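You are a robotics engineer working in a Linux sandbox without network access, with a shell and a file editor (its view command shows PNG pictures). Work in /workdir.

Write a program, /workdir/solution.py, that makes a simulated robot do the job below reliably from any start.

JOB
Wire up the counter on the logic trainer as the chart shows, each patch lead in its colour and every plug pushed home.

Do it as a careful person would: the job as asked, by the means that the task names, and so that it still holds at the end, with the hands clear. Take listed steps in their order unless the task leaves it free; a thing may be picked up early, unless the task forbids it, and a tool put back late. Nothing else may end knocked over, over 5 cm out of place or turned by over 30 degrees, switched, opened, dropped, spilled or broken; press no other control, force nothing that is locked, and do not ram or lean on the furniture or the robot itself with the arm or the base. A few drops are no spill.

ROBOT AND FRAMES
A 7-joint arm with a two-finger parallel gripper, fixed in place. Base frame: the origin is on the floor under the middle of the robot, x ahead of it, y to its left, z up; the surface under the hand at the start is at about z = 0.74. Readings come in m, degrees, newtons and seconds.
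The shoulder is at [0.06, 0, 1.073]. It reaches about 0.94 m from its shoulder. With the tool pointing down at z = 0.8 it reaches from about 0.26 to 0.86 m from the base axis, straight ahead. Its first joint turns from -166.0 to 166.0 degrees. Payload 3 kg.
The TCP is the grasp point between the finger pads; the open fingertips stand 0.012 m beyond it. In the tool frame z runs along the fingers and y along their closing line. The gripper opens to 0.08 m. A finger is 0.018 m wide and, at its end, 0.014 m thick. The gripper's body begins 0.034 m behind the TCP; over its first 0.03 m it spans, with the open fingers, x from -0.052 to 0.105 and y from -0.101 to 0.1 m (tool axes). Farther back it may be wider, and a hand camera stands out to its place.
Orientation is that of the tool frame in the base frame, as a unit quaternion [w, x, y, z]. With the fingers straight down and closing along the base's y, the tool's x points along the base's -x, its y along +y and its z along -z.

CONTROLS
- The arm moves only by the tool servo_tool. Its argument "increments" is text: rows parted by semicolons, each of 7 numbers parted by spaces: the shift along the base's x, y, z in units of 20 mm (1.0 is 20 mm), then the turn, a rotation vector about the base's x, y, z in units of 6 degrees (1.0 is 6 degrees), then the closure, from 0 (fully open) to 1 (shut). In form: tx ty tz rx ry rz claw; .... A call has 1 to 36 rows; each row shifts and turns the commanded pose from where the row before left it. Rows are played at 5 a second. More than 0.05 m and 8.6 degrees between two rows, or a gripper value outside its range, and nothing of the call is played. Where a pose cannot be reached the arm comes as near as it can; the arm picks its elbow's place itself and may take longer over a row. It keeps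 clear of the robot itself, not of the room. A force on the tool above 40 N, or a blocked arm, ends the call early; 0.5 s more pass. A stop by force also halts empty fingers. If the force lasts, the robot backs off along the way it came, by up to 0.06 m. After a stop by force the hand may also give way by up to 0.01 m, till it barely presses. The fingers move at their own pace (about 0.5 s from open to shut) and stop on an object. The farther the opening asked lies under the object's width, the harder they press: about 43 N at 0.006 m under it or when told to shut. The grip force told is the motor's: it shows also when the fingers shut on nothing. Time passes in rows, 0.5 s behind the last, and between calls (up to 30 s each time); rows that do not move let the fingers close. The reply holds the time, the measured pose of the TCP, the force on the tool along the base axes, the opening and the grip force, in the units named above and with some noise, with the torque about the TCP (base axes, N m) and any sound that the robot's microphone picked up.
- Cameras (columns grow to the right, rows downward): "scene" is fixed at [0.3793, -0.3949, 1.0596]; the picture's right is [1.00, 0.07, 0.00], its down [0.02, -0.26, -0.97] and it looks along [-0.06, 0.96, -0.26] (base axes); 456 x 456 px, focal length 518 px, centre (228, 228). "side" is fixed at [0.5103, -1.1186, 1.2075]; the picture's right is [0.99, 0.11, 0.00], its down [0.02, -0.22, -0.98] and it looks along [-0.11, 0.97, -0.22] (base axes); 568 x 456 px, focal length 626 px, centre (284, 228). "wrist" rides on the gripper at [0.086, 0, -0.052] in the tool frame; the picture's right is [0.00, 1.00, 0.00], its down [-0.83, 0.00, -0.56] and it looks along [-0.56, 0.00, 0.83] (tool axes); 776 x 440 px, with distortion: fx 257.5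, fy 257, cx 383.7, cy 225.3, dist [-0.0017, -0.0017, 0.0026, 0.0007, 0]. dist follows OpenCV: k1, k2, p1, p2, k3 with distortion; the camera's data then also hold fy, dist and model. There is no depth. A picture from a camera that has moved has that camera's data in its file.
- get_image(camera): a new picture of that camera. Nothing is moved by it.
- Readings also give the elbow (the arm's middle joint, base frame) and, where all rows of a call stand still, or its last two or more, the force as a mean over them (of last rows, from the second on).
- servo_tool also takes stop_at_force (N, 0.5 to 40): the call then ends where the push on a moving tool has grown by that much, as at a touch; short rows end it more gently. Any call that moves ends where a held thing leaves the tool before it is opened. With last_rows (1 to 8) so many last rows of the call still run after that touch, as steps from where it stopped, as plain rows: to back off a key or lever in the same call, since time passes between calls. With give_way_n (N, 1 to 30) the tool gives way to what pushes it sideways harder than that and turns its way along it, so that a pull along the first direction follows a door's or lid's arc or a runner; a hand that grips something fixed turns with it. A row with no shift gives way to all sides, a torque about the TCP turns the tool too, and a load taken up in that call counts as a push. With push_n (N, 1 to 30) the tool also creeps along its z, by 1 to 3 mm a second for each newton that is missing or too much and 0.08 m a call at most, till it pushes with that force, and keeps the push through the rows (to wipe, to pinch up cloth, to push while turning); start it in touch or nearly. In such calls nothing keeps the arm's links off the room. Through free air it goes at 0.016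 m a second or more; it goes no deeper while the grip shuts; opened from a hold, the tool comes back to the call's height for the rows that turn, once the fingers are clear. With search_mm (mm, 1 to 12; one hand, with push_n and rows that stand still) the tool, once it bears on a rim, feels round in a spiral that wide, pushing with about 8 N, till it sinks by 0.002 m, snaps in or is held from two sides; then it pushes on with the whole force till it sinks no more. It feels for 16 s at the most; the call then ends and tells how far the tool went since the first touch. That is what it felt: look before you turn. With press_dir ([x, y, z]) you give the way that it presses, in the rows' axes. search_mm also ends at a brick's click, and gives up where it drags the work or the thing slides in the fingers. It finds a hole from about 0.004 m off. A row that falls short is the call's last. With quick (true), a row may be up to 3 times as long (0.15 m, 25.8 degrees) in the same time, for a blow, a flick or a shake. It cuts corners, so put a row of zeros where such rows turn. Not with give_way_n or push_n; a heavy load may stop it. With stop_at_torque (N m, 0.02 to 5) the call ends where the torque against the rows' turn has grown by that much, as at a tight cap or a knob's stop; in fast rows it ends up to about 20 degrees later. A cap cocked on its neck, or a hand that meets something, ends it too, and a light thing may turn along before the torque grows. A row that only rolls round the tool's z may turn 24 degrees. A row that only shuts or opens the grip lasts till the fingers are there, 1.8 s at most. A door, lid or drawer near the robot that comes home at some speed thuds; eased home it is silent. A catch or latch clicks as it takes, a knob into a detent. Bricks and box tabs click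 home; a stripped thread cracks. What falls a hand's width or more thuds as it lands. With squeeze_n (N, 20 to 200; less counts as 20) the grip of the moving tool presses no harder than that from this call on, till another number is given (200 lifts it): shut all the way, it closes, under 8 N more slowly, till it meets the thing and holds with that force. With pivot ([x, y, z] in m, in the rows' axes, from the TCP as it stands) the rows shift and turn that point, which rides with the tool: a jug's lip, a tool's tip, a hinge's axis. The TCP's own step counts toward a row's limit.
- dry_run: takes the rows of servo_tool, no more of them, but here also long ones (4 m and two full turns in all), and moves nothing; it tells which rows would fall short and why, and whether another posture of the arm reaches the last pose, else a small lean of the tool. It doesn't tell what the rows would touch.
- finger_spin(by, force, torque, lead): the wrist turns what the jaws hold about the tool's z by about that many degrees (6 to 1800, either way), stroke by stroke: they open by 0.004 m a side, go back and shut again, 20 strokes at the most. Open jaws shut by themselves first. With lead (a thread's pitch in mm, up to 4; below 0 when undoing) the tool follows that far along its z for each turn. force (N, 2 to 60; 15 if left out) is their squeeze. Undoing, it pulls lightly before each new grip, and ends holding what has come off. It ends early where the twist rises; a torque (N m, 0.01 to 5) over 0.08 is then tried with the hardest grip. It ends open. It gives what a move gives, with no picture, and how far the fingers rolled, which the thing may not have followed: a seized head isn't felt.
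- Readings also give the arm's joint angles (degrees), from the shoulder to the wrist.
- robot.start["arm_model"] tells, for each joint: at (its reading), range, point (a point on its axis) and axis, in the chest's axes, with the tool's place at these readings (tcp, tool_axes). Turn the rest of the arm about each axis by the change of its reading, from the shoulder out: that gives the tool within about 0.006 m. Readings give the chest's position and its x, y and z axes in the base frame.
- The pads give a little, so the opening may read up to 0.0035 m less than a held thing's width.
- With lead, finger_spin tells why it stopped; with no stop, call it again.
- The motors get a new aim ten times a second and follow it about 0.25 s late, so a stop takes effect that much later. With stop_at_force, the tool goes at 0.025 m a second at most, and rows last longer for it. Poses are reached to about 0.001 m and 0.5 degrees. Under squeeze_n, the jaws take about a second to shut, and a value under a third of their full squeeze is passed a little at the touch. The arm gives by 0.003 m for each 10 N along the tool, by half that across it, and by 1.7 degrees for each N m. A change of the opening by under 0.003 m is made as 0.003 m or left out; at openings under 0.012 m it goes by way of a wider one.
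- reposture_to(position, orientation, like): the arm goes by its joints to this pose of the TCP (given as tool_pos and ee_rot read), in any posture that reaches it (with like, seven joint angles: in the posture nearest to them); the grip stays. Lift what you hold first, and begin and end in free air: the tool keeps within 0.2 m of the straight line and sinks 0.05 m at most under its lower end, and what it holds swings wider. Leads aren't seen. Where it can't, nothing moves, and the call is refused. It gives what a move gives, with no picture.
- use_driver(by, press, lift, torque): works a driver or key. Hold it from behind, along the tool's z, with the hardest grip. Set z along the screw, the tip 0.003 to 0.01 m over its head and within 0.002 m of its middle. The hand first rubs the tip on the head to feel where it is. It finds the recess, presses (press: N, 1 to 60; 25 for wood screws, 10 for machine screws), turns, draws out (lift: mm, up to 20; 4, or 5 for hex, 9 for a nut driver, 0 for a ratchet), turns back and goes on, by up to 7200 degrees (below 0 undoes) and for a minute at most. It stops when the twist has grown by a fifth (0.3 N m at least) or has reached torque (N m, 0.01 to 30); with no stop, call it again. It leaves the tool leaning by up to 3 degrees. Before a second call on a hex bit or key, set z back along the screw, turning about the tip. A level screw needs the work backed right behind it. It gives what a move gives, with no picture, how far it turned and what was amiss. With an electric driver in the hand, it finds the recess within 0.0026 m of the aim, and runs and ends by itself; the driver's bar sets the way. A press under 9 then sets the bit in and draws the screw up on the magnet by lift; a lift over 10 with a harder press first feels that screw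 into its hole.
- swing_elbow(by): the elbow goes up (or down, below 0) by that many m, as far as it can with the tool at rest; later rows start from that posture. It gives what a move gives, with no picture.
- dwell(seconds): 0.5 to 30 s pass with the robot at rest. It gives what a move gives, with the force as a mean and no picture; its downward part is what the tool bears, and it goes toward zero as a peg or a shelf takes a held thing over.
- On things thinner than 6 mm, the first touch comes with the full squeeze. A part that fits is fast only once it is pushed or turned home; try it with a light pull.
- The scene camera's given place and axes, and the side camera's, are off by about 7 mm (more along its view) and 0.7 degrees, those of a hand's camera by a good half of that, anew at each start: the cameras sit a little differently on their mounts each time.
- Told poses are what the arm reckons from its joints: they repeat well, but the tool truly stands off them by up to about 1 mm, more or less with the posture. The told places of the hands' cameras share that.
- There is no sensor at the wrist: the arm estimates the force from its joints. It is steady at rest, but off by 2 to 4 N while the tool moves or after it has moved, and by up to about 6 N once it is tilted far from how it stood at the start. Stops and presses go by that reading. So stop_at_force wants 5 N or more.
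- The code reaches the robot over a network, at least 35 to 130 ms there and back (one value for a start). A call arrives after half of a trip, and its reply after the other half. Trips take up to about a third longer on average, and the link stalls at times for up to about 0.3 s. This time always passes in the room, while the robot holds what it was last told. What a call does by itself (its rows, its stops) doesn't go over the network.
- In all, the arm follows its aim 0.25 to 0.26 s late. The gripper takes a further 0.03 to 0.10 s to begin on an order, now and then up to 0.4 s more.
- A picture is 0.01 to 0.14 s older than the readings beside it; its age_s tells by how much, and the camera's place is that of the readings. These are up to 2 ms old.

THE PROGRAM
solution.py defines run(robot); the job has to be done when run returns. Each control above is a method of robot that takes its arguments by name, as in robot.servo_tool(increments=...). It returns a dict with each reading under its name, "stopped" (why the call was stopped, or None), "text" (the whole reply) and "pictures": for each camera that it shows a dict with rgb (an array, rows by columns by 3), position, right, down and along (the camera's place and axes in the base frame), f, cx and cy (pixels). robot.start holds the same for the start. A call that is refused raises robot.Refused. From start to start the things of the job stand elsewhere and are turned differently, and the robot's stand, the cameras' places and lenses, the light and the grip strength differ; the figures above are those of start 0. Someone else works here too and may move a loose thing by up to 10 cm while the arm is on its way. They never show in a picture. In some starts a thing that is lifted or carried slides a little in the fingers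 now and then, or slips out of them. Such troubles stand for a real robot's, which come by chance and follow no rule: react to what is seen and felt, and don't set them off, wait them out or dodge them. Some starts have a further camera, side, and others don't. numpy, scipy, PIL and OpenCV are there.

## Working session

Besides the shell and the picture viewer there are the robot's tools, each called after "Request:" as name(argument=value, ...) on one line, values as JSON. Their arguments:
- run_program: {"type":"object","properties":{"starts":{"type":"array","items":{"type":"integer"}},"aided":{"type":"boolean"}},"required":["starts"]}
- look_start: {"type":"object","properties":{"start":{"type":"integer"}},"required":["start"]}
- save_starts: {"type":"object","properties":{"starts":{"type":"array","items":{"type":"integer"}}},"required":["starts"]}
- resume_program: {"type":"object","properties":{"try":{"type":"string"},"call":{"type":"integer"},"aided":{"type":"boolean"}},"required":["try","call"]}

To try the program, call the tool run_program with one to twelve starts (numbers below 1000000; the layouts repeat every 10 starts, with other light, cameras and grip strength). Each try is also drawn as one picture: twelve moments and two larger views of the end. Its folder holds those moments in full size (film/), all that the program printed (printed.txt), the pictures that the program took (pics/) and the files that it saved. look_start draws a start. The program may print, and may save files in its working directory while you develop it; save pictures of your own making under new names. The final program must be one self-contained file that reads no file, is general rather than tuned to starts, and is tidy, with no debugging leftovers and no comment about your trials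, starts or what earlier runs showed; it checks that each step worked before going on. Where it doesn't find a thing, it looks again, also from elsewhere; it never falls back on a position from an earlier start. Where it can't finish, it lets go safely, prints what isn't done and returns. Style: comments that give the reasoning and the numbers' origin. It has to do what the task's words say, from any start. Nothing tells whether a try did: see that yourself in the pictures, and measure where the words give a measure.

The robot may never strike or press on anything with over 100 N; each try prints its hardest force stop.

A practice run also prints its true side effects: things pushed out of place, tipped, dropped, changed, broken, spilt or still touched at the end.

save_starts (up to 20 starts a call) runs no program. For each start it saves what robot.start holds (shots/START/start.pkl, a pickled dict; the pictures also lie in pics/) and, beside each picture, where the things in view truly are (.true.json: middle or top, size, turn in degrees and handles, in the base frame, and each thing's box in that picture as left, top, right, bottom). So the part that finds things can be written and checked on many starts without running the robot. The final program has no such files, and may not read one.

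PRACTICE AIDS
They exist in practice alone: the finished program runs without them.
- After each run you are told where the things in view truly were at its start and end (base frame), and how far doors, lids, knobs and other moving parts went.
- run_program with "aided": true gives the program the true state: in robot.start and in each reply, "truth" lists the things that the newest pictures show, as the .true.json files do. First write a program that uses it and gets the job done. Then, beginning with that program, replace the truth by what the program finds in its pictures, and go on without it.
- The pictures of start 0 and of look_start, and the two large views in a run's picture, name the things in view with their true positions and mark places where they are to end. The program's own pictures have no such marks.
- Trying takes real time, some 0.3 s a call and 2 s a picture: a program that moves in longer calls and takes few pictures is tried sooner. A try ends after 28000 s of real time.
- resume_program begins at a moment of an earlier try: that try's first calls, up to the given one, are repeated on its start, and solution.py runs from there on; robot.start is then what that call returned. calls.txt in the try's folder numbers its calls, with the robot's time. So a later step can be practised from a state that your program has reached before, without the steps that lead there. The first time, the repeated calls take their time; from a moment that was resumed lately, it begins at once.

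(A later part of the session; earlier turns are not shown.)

View /workdir/view/a.png

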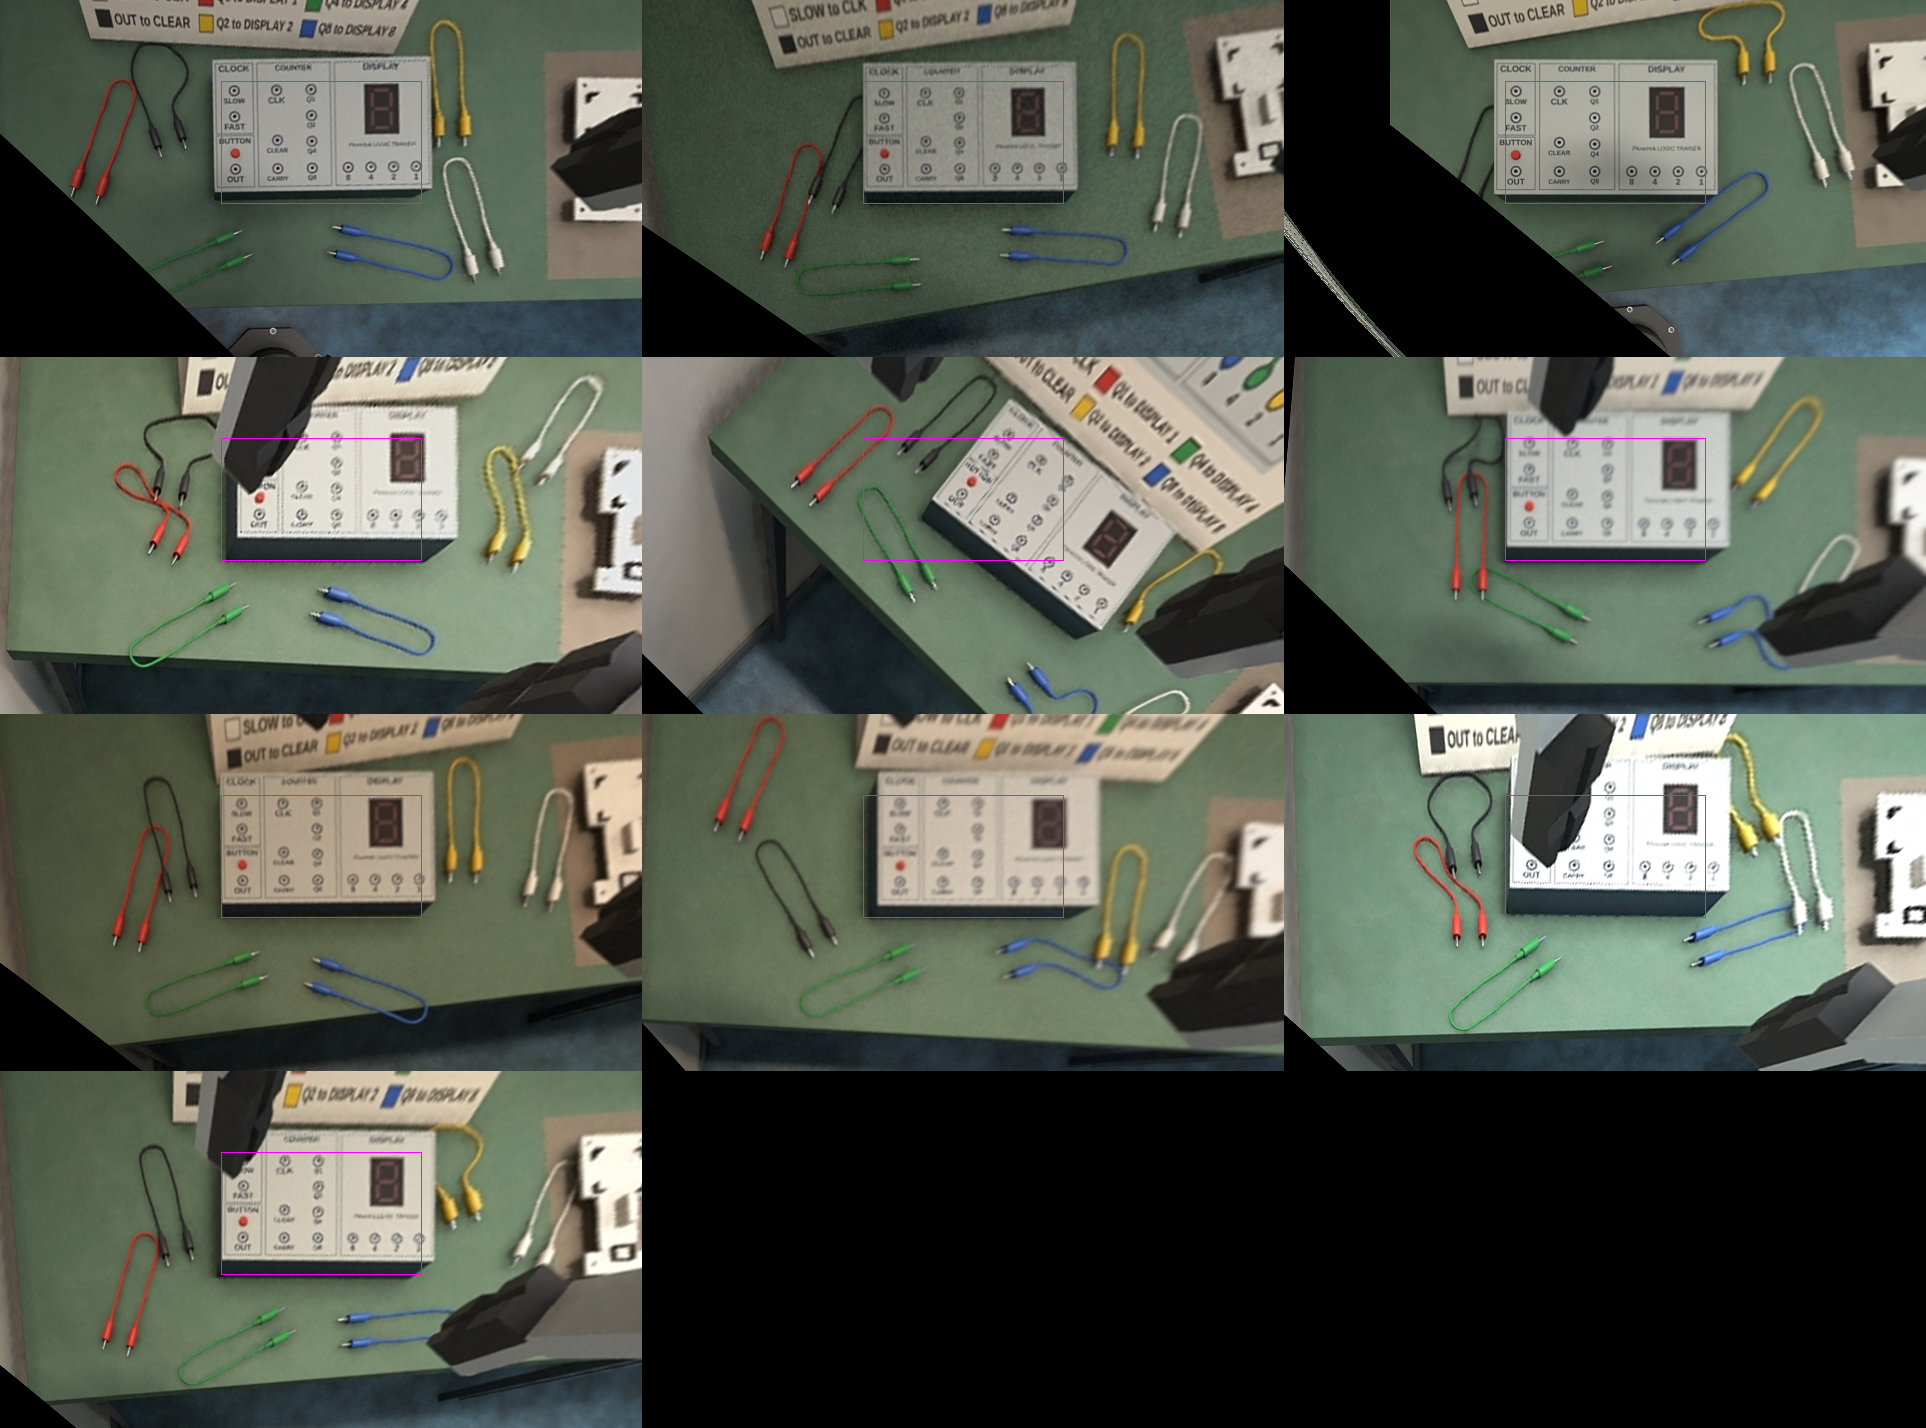

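```bash
cd /workdir/dev; cat > m1.py <<'EOF'
import numpy as np, cv2, pickle, time
from scipy.spatial.transform import Rotation as Rot
_log=open('log.txt','w',buffering=1)
def print(*a): _log.write(' '.join(str(x) for x in a)+'\n')
UP=np.array([0,0,1.]); MM=0.001
def unit(v): return np.asarray(v,float)/np.linalg.norm(v)
def az(v): return np.degrees(np.arctan2(v[1],v[0]))
def wrap(a): return (a+180)%360-180
def quat_R(q): return Rot.from_quat([q[1],q[2],q[3],q[0]]).as_matrix()
def tool_R(head,lean=0.0):
    h=np.radians(head); a=np.radians(lean)
    f=np.array([np.cos(h),np.sin(h),0])
    z=-np.cos(a)*UP+np.sin(a)*f; x=-(np.cos(a)*f+np.sin(a)*UP)
    return np.column_stack([x,np.cross(z,x),z])
def split(R):
    axis=np.cross(-UP,R[:,2]); n=np.linalg.norm(axis)
    tilt=axis/max(n,1e-9)*np.arctan2(n,-R[2,2])
    return az(-Rot.from_rotvec(-tilt).apply(R[:,0])),tilt
class Arm:
    def __init__(s,robot):
        s.r=robot; s.take(robot.start); s.cp,s.cR=s.p,s.R; s.claw=1-robot.start['width']/0.08 if robot.start['grasp_force']<5 else 1
    def take(s,o):
        s.o=o; s.p=np.array(o['tool_pos']); s.R=quat_R(o['ee_rot'])
    def rows(s,way,speed):
        P,R=s.cp,s.cR; rows=[]
        h0,t0=split(R); ref=az(P-[.06,0,0])-s.o['joint angles'][6]; h0=ref+wrap(h0-ref)
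        for p,S in way:
            h1,t1=split(S); ref=az(p-[.06,0,0])+45; h1=ref+wrap(h1-ref)
            if abs(wrap(h1-h0))<20: h1=h0+wrap(h1-h0)
            n=max(1,int(np.ceil(max(np.linalg.norm(p-P)/(speed*0.2),np.hypot(h1-h0,np.degrees(np.linalg.norm(t1-t0)))/8))))
            P0=P
            for k in np.arange(1,n+1)/n:
                q=P0+(p-P0)*k; Q=Rot.from_rotvec(t0+(t1-t0)*k).as_matrix()@tool_R(h0+(h1-h0)*k)
                rows.append(([*((q-P)/0.02),*(Rot.from_matrix(Q@R.T).as_rotvec(degrees=True)/6),s.claw],q,Q)); P,R=q,Q
            h0,t0=h1,t1
        return rows
    def follow(s,way,speed=0.15,**kw):
        rows=s.rows(way,speed)
        for i in range(0,len(rows),36):
            t=time.time(); part=rows[i:i+36]
            o=s.r.servo_tool(increments=';'.join(' '.join(f'{v:.4f}' for v in r[0]) for r in part),**kw)
            s.take(o); s.cp,s.cR=part[-1][1:]
            ex={k:v for k,v in o.items() if k not in ('text','truth','pictures','time_s','tool_pos','ee_rot','ft_force','torque','width','grasp_force','joint angles','elbow','chest position','chest axes',"joints allow a turn about the tool's z of") and v}
            print('t',o['time_s'],'p',o['tool_pos'],'err',np.round((s.p-s.cp)*1000,1),np.round(Rot.from_matrix(s.R@s.cR.T).magnitude()*57.3,1),'F',o['ft_force'],'w',o['width'],o['grasp_force'],'q',np.round(o['joint angles']),f'{time.time()-t:.1f}s',ex or '')
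            if o['stopped']: s.cp,s.cR=s.p,s.R; return False
        return True
    def move(s,p=None,R=None,w=None,speed=0.15,**kw):
        if w is not None: s.claw=1-w/0.08
        return s.follow([(s.cp if p is None else np.array(p,float),s.cR if R is None else R)],speed,**kw)
    def pic(s,cam='wrist'):
        return s.r.get_image(camera=cam)
SOCK={'SLOW':(-112,45),'FAST':(-112,12),'OUT':(-112,-55),'CLK':(-58,45),'CLEAR':(-58,-19),'CARRY':(-58,-55),'Q1':(-14,45),'Q2':(-14,12),'Q4':(-14,-21),'Q8':(-14,-55),'8':(32,-55),'4':(61,-55),'2':(90,-55),'1':(119,-55)}
PC=np.array([0.3590,0.4685,0.7740]); PY=np.radians(-45.35)
EX=np.array([np.cos(PY),np.sin(PY),0]); EY=np.array([-EX[1],EX[0],0]); HD=np.degrees(PY)+90
def pan(x,y,z): return PC+(x*EX+y*EY+z*UP)/1000
def loc(p): return np.round(np.array([EX,EY,UP])@(np.array(p)-PC)*1000)
def plugs(o,col):
    out=[]
    for t in o['truth']:
        if t['name']==col+' patch plug':
            y,ti=np.radians(t['yaw']),np.radians(t.get('tilt',0))
            out.append((np.array(t['centre']),np.array([np.sin(y)*np.sin(ti),-np.cos(y)*np.sin(ti),-np.cos(ti)])))
    return out
def inhand(a,col,tag='',o=None):
    ps=plugs(o or a.o,col)
    if not ps: print('##',tag,'not seen'); return
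    c,d=min(ps,key=lambda q:np.linalg.norm(q[0]-a.p))
    cl=a.R.T@(c-a.p); dl=a.R.T@d
    print('##',tag,'c',(cl*1000).round(1),'d',dl.round(2),'beta',round(np.degrees(np.arctan2(dl[0],dl[2]))),'F',(a.R.T@a.o['ft_force']).round(1),'w',a.o['width'],'|',[(loc(c).tolist(),round(wrap(az(d)-np.degrees(PY))),round(np.degrees(np.arcsin(-d[2])))) for c,d in ps])
    return cl,dl
EOF
cat > e6.py <<'EOF'
def pick(a,c,d,back=0.010):
    R=tool_R(az(-d)); g=c-d*back; g=g+UP*max(0.002,0.7532-g[2])
    a.move(np.r_[a.cp[:2],max(a.cp[2],0.92)]); a.move(np.r_[g[:2],0.9],R,w=0.026); a.move(g+UP*0.06); a.pic()
    a.move(g+UP*0.008,speed=0.08); a.move(g,speed=0.02)
    a.move(w=0,squeeze_n=20)
def pivot_poses(W,e,cl,dl,n=16):
    b0=np.degrees(np.arctan2(dl[0],dl[2])); t0=-22*np.clip((b0-45)/45,0,1); L=0.036; cor=cl-dl*(L-0.025)
    head=az(-e); out=[]
    for k in np.linspace(0,1,n):
        ph=np.radians((b0+t0)*(1-k)); t=t0*(1-k)
        R=tool_R(head,-t)
        tip=W+e*(1.0*np.sin(ph)-1.5*np.cos(ph)**4)/1000+UP*(-7+2*k)/1000
        out.append((tip-L*(e*np.sin(ph)-UP*np.cos(ph))-R@(cor*[1,0,1]),R))
    return out
def lay(a,spot,goal,R):
    """hang the other plug over spot and come down to goal"""
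    top=spot+UP*0.335; a.move(np.r_[a.cp[:2],top[2]],speed=0.2); a.move(top,R,speed=0.15)
    v=goal-spot; r1=np.linalg.norm(v); el=np.arcsin(v[2]/r1); h=unit(v*[1,1,0])
    a.follow([(spot+(0.30+(r1-0.30)*k)*(h*np.cos(e)+UP*np.sin(e)),R) for k,e in zip(np.linspace(0,1,6),np.linspace(np.pi/2,el,6))],speed=0.15)
def insert(a,col,S,head):
    cl,dl=inhand(a,col,'pre',a.pic())
    beta=np.degrees(np.arctan2(dl[0],dl[2])); R=tool_R(head,beta); tip=(cl+dl*0.025)*[1,0,1]
    P=S-R@tip
    a.move(P+UP*0.06,R); a.move(P+UP*0.012,R,speed=0.06); inhand(a,col,'above',a.pic())
    a.move(P-UP*0.005,R,speed=0.015); inhand(a,col,'in 5')
    a.move(P-UP*0.022,R,speed=0.02); inhand(a,col,'pushed',a.pic())
    a.move(P-UP*0.014,R,speed=0.04); a.move(w=0.018); a.move(a.cp+UP*0.03,speed=0.06)
    a.move(a.cp+UP*0.14,speed=0.1); inhand(a,col,'up',a.pic()); a.pic('scene')
def run(robot):
    a=Arm(robot)
    for col,s1,s2 in [('red','Q1','1'),('yellow','Q2','2'),('green','Q4','4'),('blue','Q8','8'),('white','CLK','SLOW'),('black','CLEAR','OUT')]:
        for k,s in enumerate((s1,s2)):
            print('## =====',col,s,a.o['time_s'])
            a.move(pan(0,-60,200),tool_R(HD,-20)); ps=plugs(a.pic(),col)
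            ps=[p for p in ps if k==0 or np.linalg.norm(p[0]-pan(*SOCK[s1],11))>0.005]
            if not ps: print('## none'); return
            c,d=min(ps,key=lambda p:loc(p[0])[1]); pick(a,c,d)
            a.move(a.cp+UP*0.07); cl,dl=inhand(a,col,'picked',a.pic())
            ps=pivot_poses(pan(-140,-5,0),EX,cl,dl); pre=ps[0][0]-EX*0.012+UP*0.05
            if k==0: lay(a,pan(-20,-165,-34),pre,ps[0][1])
            else: a.move(np.r_[a.cp[:2],pre[2]+0.02]); a.move(pan(-120,-110,85),tool_R(HD+45)); a.move(pre,ps[0][1])
            a.move(ps[0][0]-EX*0.004,speed=0.08); inhand(a,col,'start',a.pic()); a.pic('scene')
            a.follow(ps,speed=0.03); inhand(a,col,'pivoted')
            a.follow([(a.cp-EX*0.005,a.cR),(a.cp-EX*0.005+UP*0.06,a.cR)],speed=0.08); a.move(w=0,squeeze_n=200)
            if k==1 and col not in('white','black'): a.move(pan(-40,-100,100),tool_R(HD))
            insert(a,col,pan(*SOCK[s],0),HD)
EOF
cat m1.py e6.py > ../solution.py
```

```text
(no output)
```

Request:
run_program(starts=[0], aided=true)

```text
start 0: the program ran to its end; ended at 260 s after 203 calls; force stops 7, the hardest at 60 N; side effects: none; picture: runs/008_start0/film.png
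truly, at the start (base frame, m): white patch lead middle [0.444, 0.257, 0.742]; white patch plug middle [0.381, 0.189, 0.746], turned -32.0 degrees; white patch plug middle [0.411, 0.17, 0.746], turned -32.0 degrees; black patch lead middle [0.271, 0.685, 0.742]; black patch plug middle [0.204, 0.625, 0.746], turned -28.0 degrees; black patch plug middle [0.236, 0.608, 0.746], turned -28.0 degrees; red patch lead middle [0.179, 0.688, 0.742]; red patch plug middle [0.089, 0.666, 0.746], turned -65.0 degrees; red patch plug middle [0.104, 0.633, 0.746], turned -65.0 degrees; yellow patch lead middle [0.562, 0.406, 0.742]; yellow patch plug middle [0.486, 0.353, 0.746], turned -45.0 degrees; yellow patch plug middle [0.512, 0.328, 0.746], turned -45.0 degrees; green patch lead middle [0.083, 0.481, 0.742]; green patch plug middle [0.16, 0.429, 0.746], turned 67.0 degrees; green patch plug middle [0.174, 0.462, 0.746], turned 67.0 degrees; blue patch lead middle [0.331, 0.258, 0.742]
truly, at the end (base frame, m): white patch lead middle [0.444, 0.257, 0.742]; white patch plug middle [0.381, 0.189, 0.746], turned -32.0 degrees; white patch plug middle [0.411, 0.17, 0.746], turned -32.0 degrees; black patch lead middle [0.272, 0.686, 0.742]; black patch plug middle [0.209, 0.624, 0.746], turned -24.0 degrees; black patch plug middle [0.236, 0.608, 0.746], turned -28.0 degrees; red patch lead middle [0.435, 0.43, 0.809]; red patch plug middle [0.403, 0.343, 0.785], turned -54.0 degrees; red patch plug middle [0.382, 0.509, 0.792], turned -18.0 degrees; yellow patch lead middle [0.353, 0.45, 0.799]; yellow patch plug middle [0.358, 0.485, 0.785], turned -53.0 degrees; yellow patch plug middle [0.381, 0.369, 0.78], turned 153.0 degrees; green patch lead middle [0.32, 0.542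, 0.814]; green patch plug middle [0.334, 0.462, 0.791], turned -43.0 degrees; green patch plug middle [0.216, 0.547, 0.753], turned 95.0 degrees; blue patch lead middle [0.331, 0.258, 0.742]
```

```bash
cd /workdir/runs/008_start0; grep -E '^##|stopped|sound' log.txt | grep -v -E '## (above|in 5|pre)' | cut -c1-190
```

```text
## ===== red Q1 0.0
## picked c [10.   0.4  7.6] d [ 1.  0. -0.] beta 90 F [-0.5  0.6  0.9] w 0.0109 | [([-334.0, -53.0, -28.0], -113, 0), ([-296.0, -66.0, 41.0], -110, 0)]
## start c [ 9.5 -0.   8.1] d [1.   0.01 0.  ] beta 90 F [-0.4  0.2 -0.4] w 0.0109 | [([-112.0, -150.0, -22.0], -25, 7), ([-167.0, -5.0, 2.0], -1, 22)]
## pivoted c [-3.7  0.4 21. ] d [0.08 0.   1.  ] beta 5 F [-1.1 -0.1 -1.4] w 0.0108 | [([-113.0, -151.0, -25.0], -42, 16), ([-145.0, -5.0, 18.0], 0, 85)]
## pushed c [-2.1  0.5 20.3] d [0.15 0.   0.99] beta 9 F [  2.4  -2.9 -26.9] w 0.0103 | [([-97.0, -106.0, -19.0], -98, 35), ([-15.0, 46.0, 15.0], -88, 87)]
## up c [ 11.2  -0.9 186.2] d [ 0.09 -0.    1.  ] beta 5 F [-0.7  0.4 -0.3] w 0.0183 | [([-97.0, -106.0, -19.0], -98, 35), ([-14.0, 45.0, 15.0], -135, 90)]
## ===== red 1 43.3
## picked c [9.8 0.9 6.9] d [0.82 0.09 0.57] beta 55 F [ 0.6  0.3 -0. ] w 0.0113 | [([-98.0, -107.0, 51.0], -104, 35), ([-14.0, 45.0, 15.0], -135, 90)]
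## start c [ 8.9 -0.1  7.4] d [0.81 0.09 0.58] beta 55 F [-0.5 -0.4 -0.4] w 0.0113 | [([-164.0, -5.0, 9.0], -7, 40), ([-14.0, 45.0, 15.0], -135, 90)]
## pivoted c [ 2.5  0.7 10.1] d [0.02 0.   1.  ] beta 1 F [-4.9 -0.8  1.2] w 0.0114 | [([-142.0, -5.0, 22.0], -11, 89), ([-14.0, 45.0, 15.0], -135, 90)]
## pushed c [ 2.3  0.1 10.2] d [0.04 0.   1.  ] beta 2 F [  7.   -0.5 -20.9] w 0.0111 | [([119.0, -54.0, 11.0], -100, 89), ([-14.0, 45.0, 15.0], -87, 89)]
## up c [  7.1   0.3 180.5] d [0.04 0.01 1.  ] beta 2 F [-0.5 -0.5 -0.2] w 0.0179 | [([118.0, -55.0, 11.0], -100, 89), ([-14.0, 45.0, 15.0], -87, 89)]
## ===== yellow Q2 81.7
## picked c [10.5  0.9  7.2] d [ 1. -0. -0.] beta 90 F [ 0.1 -0.2 -0.1] w 0.0109 | [([170.0, 9.0, 42.0], -90, 0), ([211.0, 9.0, -28.0], -86, 0)]
## start c [9.9 0.1 7.9] d [ 1.    0.01 -0.  ] beta 90 F [-2.   0.6 -0.4] w 0.0109 | [([-168.0, -4.0, 2.0], -1, 22), ([-121.0, -38.0, 7.0], -60, -5)]
## pivoted c [-2.6  0.1 19.2] d [0.1  0.02 0.99] beta 6 F [-2.8  0.6 -0.3] w 0.0111 | [([-145.0, -4.0, 19.0], -10, 84), ([-53.0, 99.0, -21.0], 5, -1)]
## pushed c [-1.3  0.9 19.2] d [0.13 0.   0.99] beta 7 F [  0.3  -1.1 -17.6] w 0.0108 | [([-15.0, 12.0, 11.0], -100, 89), ([-75.0, 117.0, -25.0], 45, 18)]
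## up c [ 16.6   0.4 188.5] d [0.12 0.01 0.99] beta 7 F [-0.2  2.2  1.3] w 0.0178 | [([-15.0, 12.0, 11.0], -100, 89), ([-75.0, 117.0, -25.0], 45, 18)]
## ===== yellow 2 124.0
t 133.2 p [0.3806, 0.6073, 0.792] err [ 0.1  3.3 29.9] 1.1 F [-1.9, 0.3, 0.2] w 0.0257 0.2 q [  89.   51.  -31.   92.   34.   45. -137.] 3.5s {'stopped': 'stopped in row 4: the force on the 
## picked c [32.4 -0.1 22.8] d [ 0.88 -0.01  0.48] beta 61 F [-0.1 -0.9  0.1] w 0.0026 | [([-12.0, 11.0, 11.0], -135, 90), ([-58.0, 134.0, 28.0], 46, 28)]
## start c [33.7  2.4 19.8] d [-0.52 -0.67  0.53] beta -44 F [-1.9 -0.5 -1.7] w 0.0026 | [([-13.0, 10.0, 11.0], -135, 90), ([-161.0, -7.0, 10.0], 131, 27)]
## pivoted c [16.4  4.  35.4] d [ 0.03 -0.36  0.93] beta 2 F [-2.5 -0.  -0.3] w 0.0026 | [([-13.0, 10.0, 11.0], -135, 90), ([-148.0, -8.0, 13.0], 85, 69)]
t 163.2 p [0.4111, 0.3943, 0.7887] err [ 1.1  1.9 10.3] 4.3 F [-1.7, -1.7, 4.9] w 0.002 43.0 q [ 78.  66. -45.  77.  33. 107. -18.] 8.4s {'stopped': 'stopped in row 6: the force on the tool 
t 164.4 p [0.4107, 0.3961, 0.7886] err [ 0.7  3.7 27.2] 4.3 F [-2.8, 0.1, 5.8] w 0.002 43.3 q [ 78.  66. -44.  77.  33. 107. -18.] 5.7s {'stopped': 'stopped in row 4: the force on the tool p
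## pushed c [35.7 -1.7  8.2] d [ 0.69 -0.54 -0.48] beta 125 F [ 5.8  2.1 -2. ] w 0.002 | [([-13.0, 10.0, 11.0], -98, 89), ([90.0, -42.0, 38.0], -4, -57)]
t 166.1 p [0.412, 0.3968, 0.7885] err [ 2.   4.4 19.1] 4.1 F [-2.2, -0.6, 8.0] w 0.002 42.9 q [ 78.  66. -44.  76.  32. 107. -18.] 6.0s {'stopped': 'stopped in row 3: the force on the tool p
## up c [-112.7   -7.3  139.7] d [-0.09 -0.78 -0.61] beta -171 F [-0.1  1.2 -0.6] w 0.0179 | [([-13.0, 10.0, 11.0], -135, 90), ([95.0, -56.0, 10.0], 35, -17)]
## ===== green Q4 171.9
## picked c [10.1  0.   7.5] d [ 1.   -0.    0.01] beta 90 F [0.  0.1 1.4] w 0.0109 | [([-110.0, -169.0, 42.0], 22, 0), ([-126.0, -133.0, -28.0], 25, 0)]
## start c [9.8 0.3 7.7] d [1.   0.01 0.01] beta 89 F [-0.9  0.4 -0.7] w 0.0109 | [([-166.0, -5.0, 2.0], -1, 22), ([-169.0, -69.0, -28.0], -45, 0)]
## pivoted c [-3.3 -0.3 20.9] d [ 0.08 -0.    1.  ] beta 5 F [-0.8 -0.1 -0.4] w 0.0108 | [([-142.0, -4.0, 17.0], -1, 85), ([-158.0, -68.0, -28.0], 122, 0)]
t 208.6 p [0.3327, 0.46, 0.8114] err [ 1.9 -0.4 14.1] 0.6 F [-4.2, -2.7, 2.2] w 0.0105 38.2 q [120.  44. -56. 128.  62.  38. -26.] 5.7s {'stopped': 'stopped in row 5: the force on the tool p
## pushed c [-2.2  0.4 20.6] d [ 0.14 -0.01  0.99] beta 8 F [ 4.7  1.  -2.5] w 0.0105 | [([-13.0, -21.0, 17.0], -90, 86), ([-156.0, -47.0, -21.0], 51, 28)]
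## up c [ 13.5  -1.7 185.3] d [ 0.1 -0.   1. ] beta 6 F [-0.6  1.3  1.2] w 0.0175 | [([-13.0, -22.0, 17.0], -88, 89), ([-156.0, -47.0, -21.0], 50, 28)]
## ===== green 4 214.8
t 224.2 p [0.2071, 0.5493, 0.7857] err [-0.1  3.1 18. ] 1.5 F [-1.5, 0.7, 0.9] w 0.0255 0.0 q [ 110.   38.  -34.  119.   36.   34. -133.] 2.6s {'stopped': 'stopped in row 4: the force on the
t 225.9 p [0.2069, 0.5505, 0.7827] err [-0.3  4.3 23. ] 1.1 F [-1.3, 1.5, -1.4] w 0.0254 0.0 q [ 110.   39.  -33.  118.   34.   35. -132.] 4.1s {'stopped': 'stopped in row 6: the force on th
## picked c [  7.    1.2 101.5] d [ 0.87 -0.02  0.48] beta 61 F [-0.7  0.   0.5] w 0.0 | [([-13.0, -22.0, 17.0], -88, 89), ([-156.0, -47.0, -21.0], 50, 28)]
## start c [ 18.5  43.8 130.3] d [ 0.62 -0.68  0.4 ] beta 57 F [-0.9  0.4 -0.1] w 0.0 | [([-13.0, -22.0, 17.0], -88, 89), ([-156.0, -47.0, -21.0], 50, 28)]
## pivoted c [-16.3  43.1 149.4] d [ 0.57 -0.67  0.48] beta 50 F [-1.   0.1 -0.2] w 0.0 | [([-13.0, -22.0, 17.0], -88, 89), ([-156.0, -47.0, -21.0], 50, 28)]
## pushed c [-109.    75.4   71.8] d [0.04 0.01 1.  ] beta 2 F [ 0.   1.1 -0.1] w 0.0 | [([-13.0, -22.0, 17.0], -88, 89), ([-156.0, -47.0, -21.0], 50, 28)]
## up c [-104.6   78.3  250.1] d [0.04 0.01 1.  ] beta 2 F [0.5 1.3 0.7] w 0.0179 | [([-13.0, -22.0, 17.0], -88, 89), ([-156.0, -47.0, -21.0], 50, 28)]
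## ===== blue Q8 258.1
## none
```

```bash
cd /workdir; ls; ls runs; cat dev/m1.py; cat dev/e6.py
```

```text
dev
pics
runs
shots
solution.py
start0
view
002_start0
003_start0
004_start0
004_start10
005_start0
005_start10
006_start0
007_start0
008_start0
import numpy as np, cv2, pickle, time
from scipy.spatial.transform import Rotation as Rot
_log=open('log.txt','w',buffering=1)
def print(*a): _log.write(' '.join(str(x) for x in a)+'\n')
UP=np.array([0,0,1.]); MM=0.001
def unit(v): return np.asarray(v,float)/np.linalg.norm(v)
def az(v): return np.degrees(np.arctan2(v[1],v[0]))
def wrap(a): return (a+180)%360-180
def quat_R(q): return Rot.from_quat([q[1],q[2],q[3],q[0]]).as_matrix()
def tool_R(head,lean=0.0):
    h=np.radians(head); a=np.radians(lean)
    f=np.array([np.cos(h),np.sin(h),0])
    z=-np.cos(a)*UP+np.sin(a)*f; x=-(np.cos(a)*f+np.sin(a)*UP)
    return np.column_stack([x,np.cross(z,x),z])
def split(R):
    axis=np.cross(-UP,R[:,2]); n=np.linalg.norm(axis)
    tilt=axis/max(n,1e-9)*np.arctan2(n,-R[2,2])
    return az(-Rot.from_rotvec(-tilt).apply(R[:,0])),tilt
class Arm:
    def __init__(s,robot):
        s.r=robot; s.take(robot.start); s.cp,s.cR=s.p,s.R; s.claw=1-robot.start['width']/0.08 if robot.start['grasp_force']<5 else 1
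    def take(s,o):
        s.o=o; s.p=np.array(o['tool_pos']); s.R=quat_R(o['ee_rot'])
    def rows(s,way,speed):
        P,R=s.cp,s.cR; rows=[]
        h0,t0=split(R); ref=az(P-[.06,0,0])-s.o['joint angles'][6]; h0=ref+wrap(h0-ref)
        for p,S in way:
            h1,t1=split(S); ref=az(p-[.06,0,0])+45; h1=ref+wrap(h1-ref)
            if abs(wrap(h1-h0))<20: h1=h0+wrap(h1-h0)
            n=max(1,int(np.ceil(max(np.linalg.norm(p-P)/(speed*0.2),np.hypot(h1-h0,np.degrees(np.linalg.norm(t1-t0)))/8))))
            P0=P
            for k in np.arange(1,n+1)/n:
                q=P0+(p-P0)*k; Q=Rot.from_rotvec(t0+(t1-t0)*k).as_matrix()@tool_R(h0+(h1-h0)*k)
                rows.append(([*((q-P)/0.02),*(Rot.from_matrix(Q@R.T).as_rotvec(degrees=True)/6),s.claw],q,Q)); P,R=q,Q
            h0,t0=h1,t1
        return rows
    def follow(s,way,speed=0.15,**kw):
        rows=s.rows(way,speed)
        for i in range(0,len(rows),36):
            t=time.time(); part=rows[i:i+36]
            o=s.r.servo_tool(increments=';'.join(' '.join(f'{v:.4f}' for v in r[0]) for r in part),**kw)
            s.take(o); s.cp,s.cR=part[-1][1:]
            ex={k:v for k,v in o.items() if k not in ('text','truth','pictures','time_s','tool_pos','ee_rot','ft_force','torque','width','grasp_force','joint angles','elbow','chest position','chest axes',"joints allow a turn about the tool's z of") and v}
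            print('t',o['time_s'],'p',o['tool_pos'],'err',np.round((s.p-s.cp)*1000,1),np.round(Rot.from_matrix(s.R@s.cR.T).magnitude()*57.3,1),'F',o['ft_force'],'w',o['width'],o['grasp_force'],'q',np.round(o['joint angles']),f'{time.time()-t:.1f}s',ex or '')
            if o['stopped']: s.cp,s.cR=s.p,s.R; return False
        return True
    def move(s,p=None,R=None,w=None,speed=0.15,**kw):
        if w is not None: s.claw=1-w/0.08
        return s.follow([(s.cp if p is None else np.array(p,float),s.cR if R is None else R)],speed,**kw)
    def pic(s,cam='wrist'):
        return s.r.get_image(camera=cam)
SOCK={'SLOW':(-112,45),'FAST':(-112,12),'OUT':(-112,-55),'CLK':(-58,45),'CLEAR':(-58,-19),'CARRY':(-58,-55),'Q1':(-14,45),'Q2':(-14,12),'Q4':(-14,-21),'Q8':(-14,-55),'8':(32,-55),'4':(61,-55),'2':(90,-55),'1':(119,-55)}
PC=np.array([0.3590,0.4685,0.7740]); PY=np.radians(-45.35)
EX=np.array([np.cos(PY),np.sin(PY),0]); EY=np.array([-EX[1],EX[0],0]); HD=np.degrees(PY)+90
def pan(x,y,z): return PC+(x*EX+y*EY+z*UP)/1000
def loc(p): return np.round(np.array([EX,EY,UP])@(np.array(p)-PC)*1000)
def plugs(o,col):
    out=[]
    for t in o['truth']:
        if t['name']==col+' patch plug':
            y,ti=np.radians(t['yaw']),np.radians(t.get('tilt',0))
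            out.append((np.array(t['centre']),np.array([np.sin(y)*np.sin(ti),-np.cos(y)*np.sin(ti),-np.cos(ti)])))
    return out
def inhand(a,col,tag='',o=None):
    ps=plugs(o or a.o,col)
    if not ps: print('##',tag,'not seen'); return
    c,d=min(ps,key=lambda q:np.linalg.norm(q[0]-a.p))
    cl=a.R.T@(c-a.p); dl=a.R.T@d
    print('##',tag,'c',(cl*1000).round(1),'d',dl.round(2),'beta',round(np.degrees(np.arctan2(dl[0],dl[2]))),'F',(a.R.T@a.o['ft_force']).round(1),'w',a.o['width'],'|',[(loc(c).tolist(),round(wrap(az(d)-np.degrees(PY))),round(np.degrees(np.arcsin(-d[2])))) for c,d in ps])
    return cl,dl
def pick(a,c,d,back=0.010):
    R=tool_R(az(-d)); g=c-d*back; g=g+UP*max(0.002,0.7532-g[2])
    a.move(np.r_[a.cp[:2],max(a.cp[2],0.92)]); a.move(np.r_[g[:2],0.9],R,w=0.026); a.move(g+UP*0.06); a.pic()
    a.move(g+UP*0.008,speed=0.08); a.move(g,speed=0.02)
    a.move(w=0,squeeze_n=20)
def pivot_poses(W,e,cl,dl,n=16):
    b0=np.degrees(np.arctan2(dl[0],dl[2])); t0=-22*np.clip((b0-45)/45,0,1); L=0.036; cor=cl-dl*(L-0.025)
    head=az(-e); out=[]
    for k in np.linspace(0,1,n):
        ph=np.radians((b0+t0)*(1-k)); t=t0*(1-k)
        R=tool_R(head,-t)
        tip=W+e*(1.0*np.sin(ph)-1.5*np.cos(ph)**4)/1000+UP*(-7+2*k)/1000
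        out.append((tip-L*(e*np.sin(ph)-UP*np.cos(ph))-R@(cor*[1,0,1]),R))
    return out
def lay(a,spot,goal,R):
    """hang the other plug over spot and come down to goal"""
    top=spot+UP*0.335; a.move(np.r_[a.cp[:2],top[2]],speed=0.2); a.move(top,R,speed=0.15)
    v=goal-spot; r1=np.linalg.norm(v); el=np.arcsin(v[2]/r1); h=unit(v*[1,1,0])
    a.follow([(spot+(0.30+(r1-0.30)*k)*(h*np.cos(e)+UP*np.sin(e)),R) for k,e in zip(np.linspace(0,1,6),np.linspace(np.pi/2,el,6))],speed=0.15)
def insert(a,col,S,head):
    cl,dl=inhand(a,col,'pre',a.pic())
    beta=np.degrees(np.arctan2(dl[0],dl[2])); R=tool_R(head,beta); tip=(cl+dl*0.025)*[1,0,1]
    P=S-R@tip
    a.move(P+UP*0.06,R); a.move(P+UP*0.012,R,speed=0.06); inhand(a,col,'above',a.pic())
    a.move(P-UP*0.005,R,speed=0.015); inhand(a,col,'in 5')
    a.move(P-UP*0.022,R,speed=0.02); inhand(a,col,'pushed',a.pic())
    a.move(P-UP*0.014,R,speed=0.04); a.move(w=0.018); a.move(a.cp+UP*0.03,speed=0.06)
    a.move(a.cp+UP*0.14,speed=0.1); inhand(a,col,'up',a.pic()); a.pic('scene')
def run(robot):
    a=Arm(robot)
    for col,s1,s2 in [('red','Q1','1'),('yellow','Q2','2'),('green','Q4','4'),('blue','Q8','8'),('white','CLK','SLOW'),('black','CLEAR','OUT')]:
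        for k,s in enumerate((s1,s2)):
            print('## =====',col,s,a.o['time_s'])
            a.move(pan(0,-60,200),tool_R(HD,-20)); ps=plugs(a.pic(),col)
            ps=[p for p in ps if k==0 or np.linalg.norm(p[0]-pan(*SOCK[s1],11))>0.005]
            if not ps: print('## none'); return
            c,d=min(ps,key=lambda p:loc(p[0])[1]); pick(a,c,d)
            a.move(a.cp+UP*0.07); cl,dl=inhand(a,col,'picked',a.pic())
            ps=pivot_poses(pan(-140,-5,0),EX,cl,dl); pre=ps[0][0]-EX*0.012+UP*0.05
            if k==0: lay(a,pan(-20,-165,-34),pre,ps[0][1])
            else: a.move(np.r_[a.cp[:2],pre[2]+0.02]); a.move(pan(-120,-110,85),tool_R(HD+45)); a.move(pre,ps[0][1])
            a.move(ps[0][0]-EX*0.004,speed=0.08); inhand(a,col,'start',a.pic()); a.pic('scene')
            a.follow(ps,speed=0.03); inhand(a,col,'pivoted')
            a.follow([(a.cp-EX*0.005,a.cR),(a.cp-EX*0.005+UP*0.06,a.cR)],speed=0.08); a.move(w=0,squeeze_n=200)
            if k==1 and col not in('white','black'): a.move(pan(-40,-100,100),tool_R(HD))
            insert(a,col,pan(*SOCK[s],0),HD)
```

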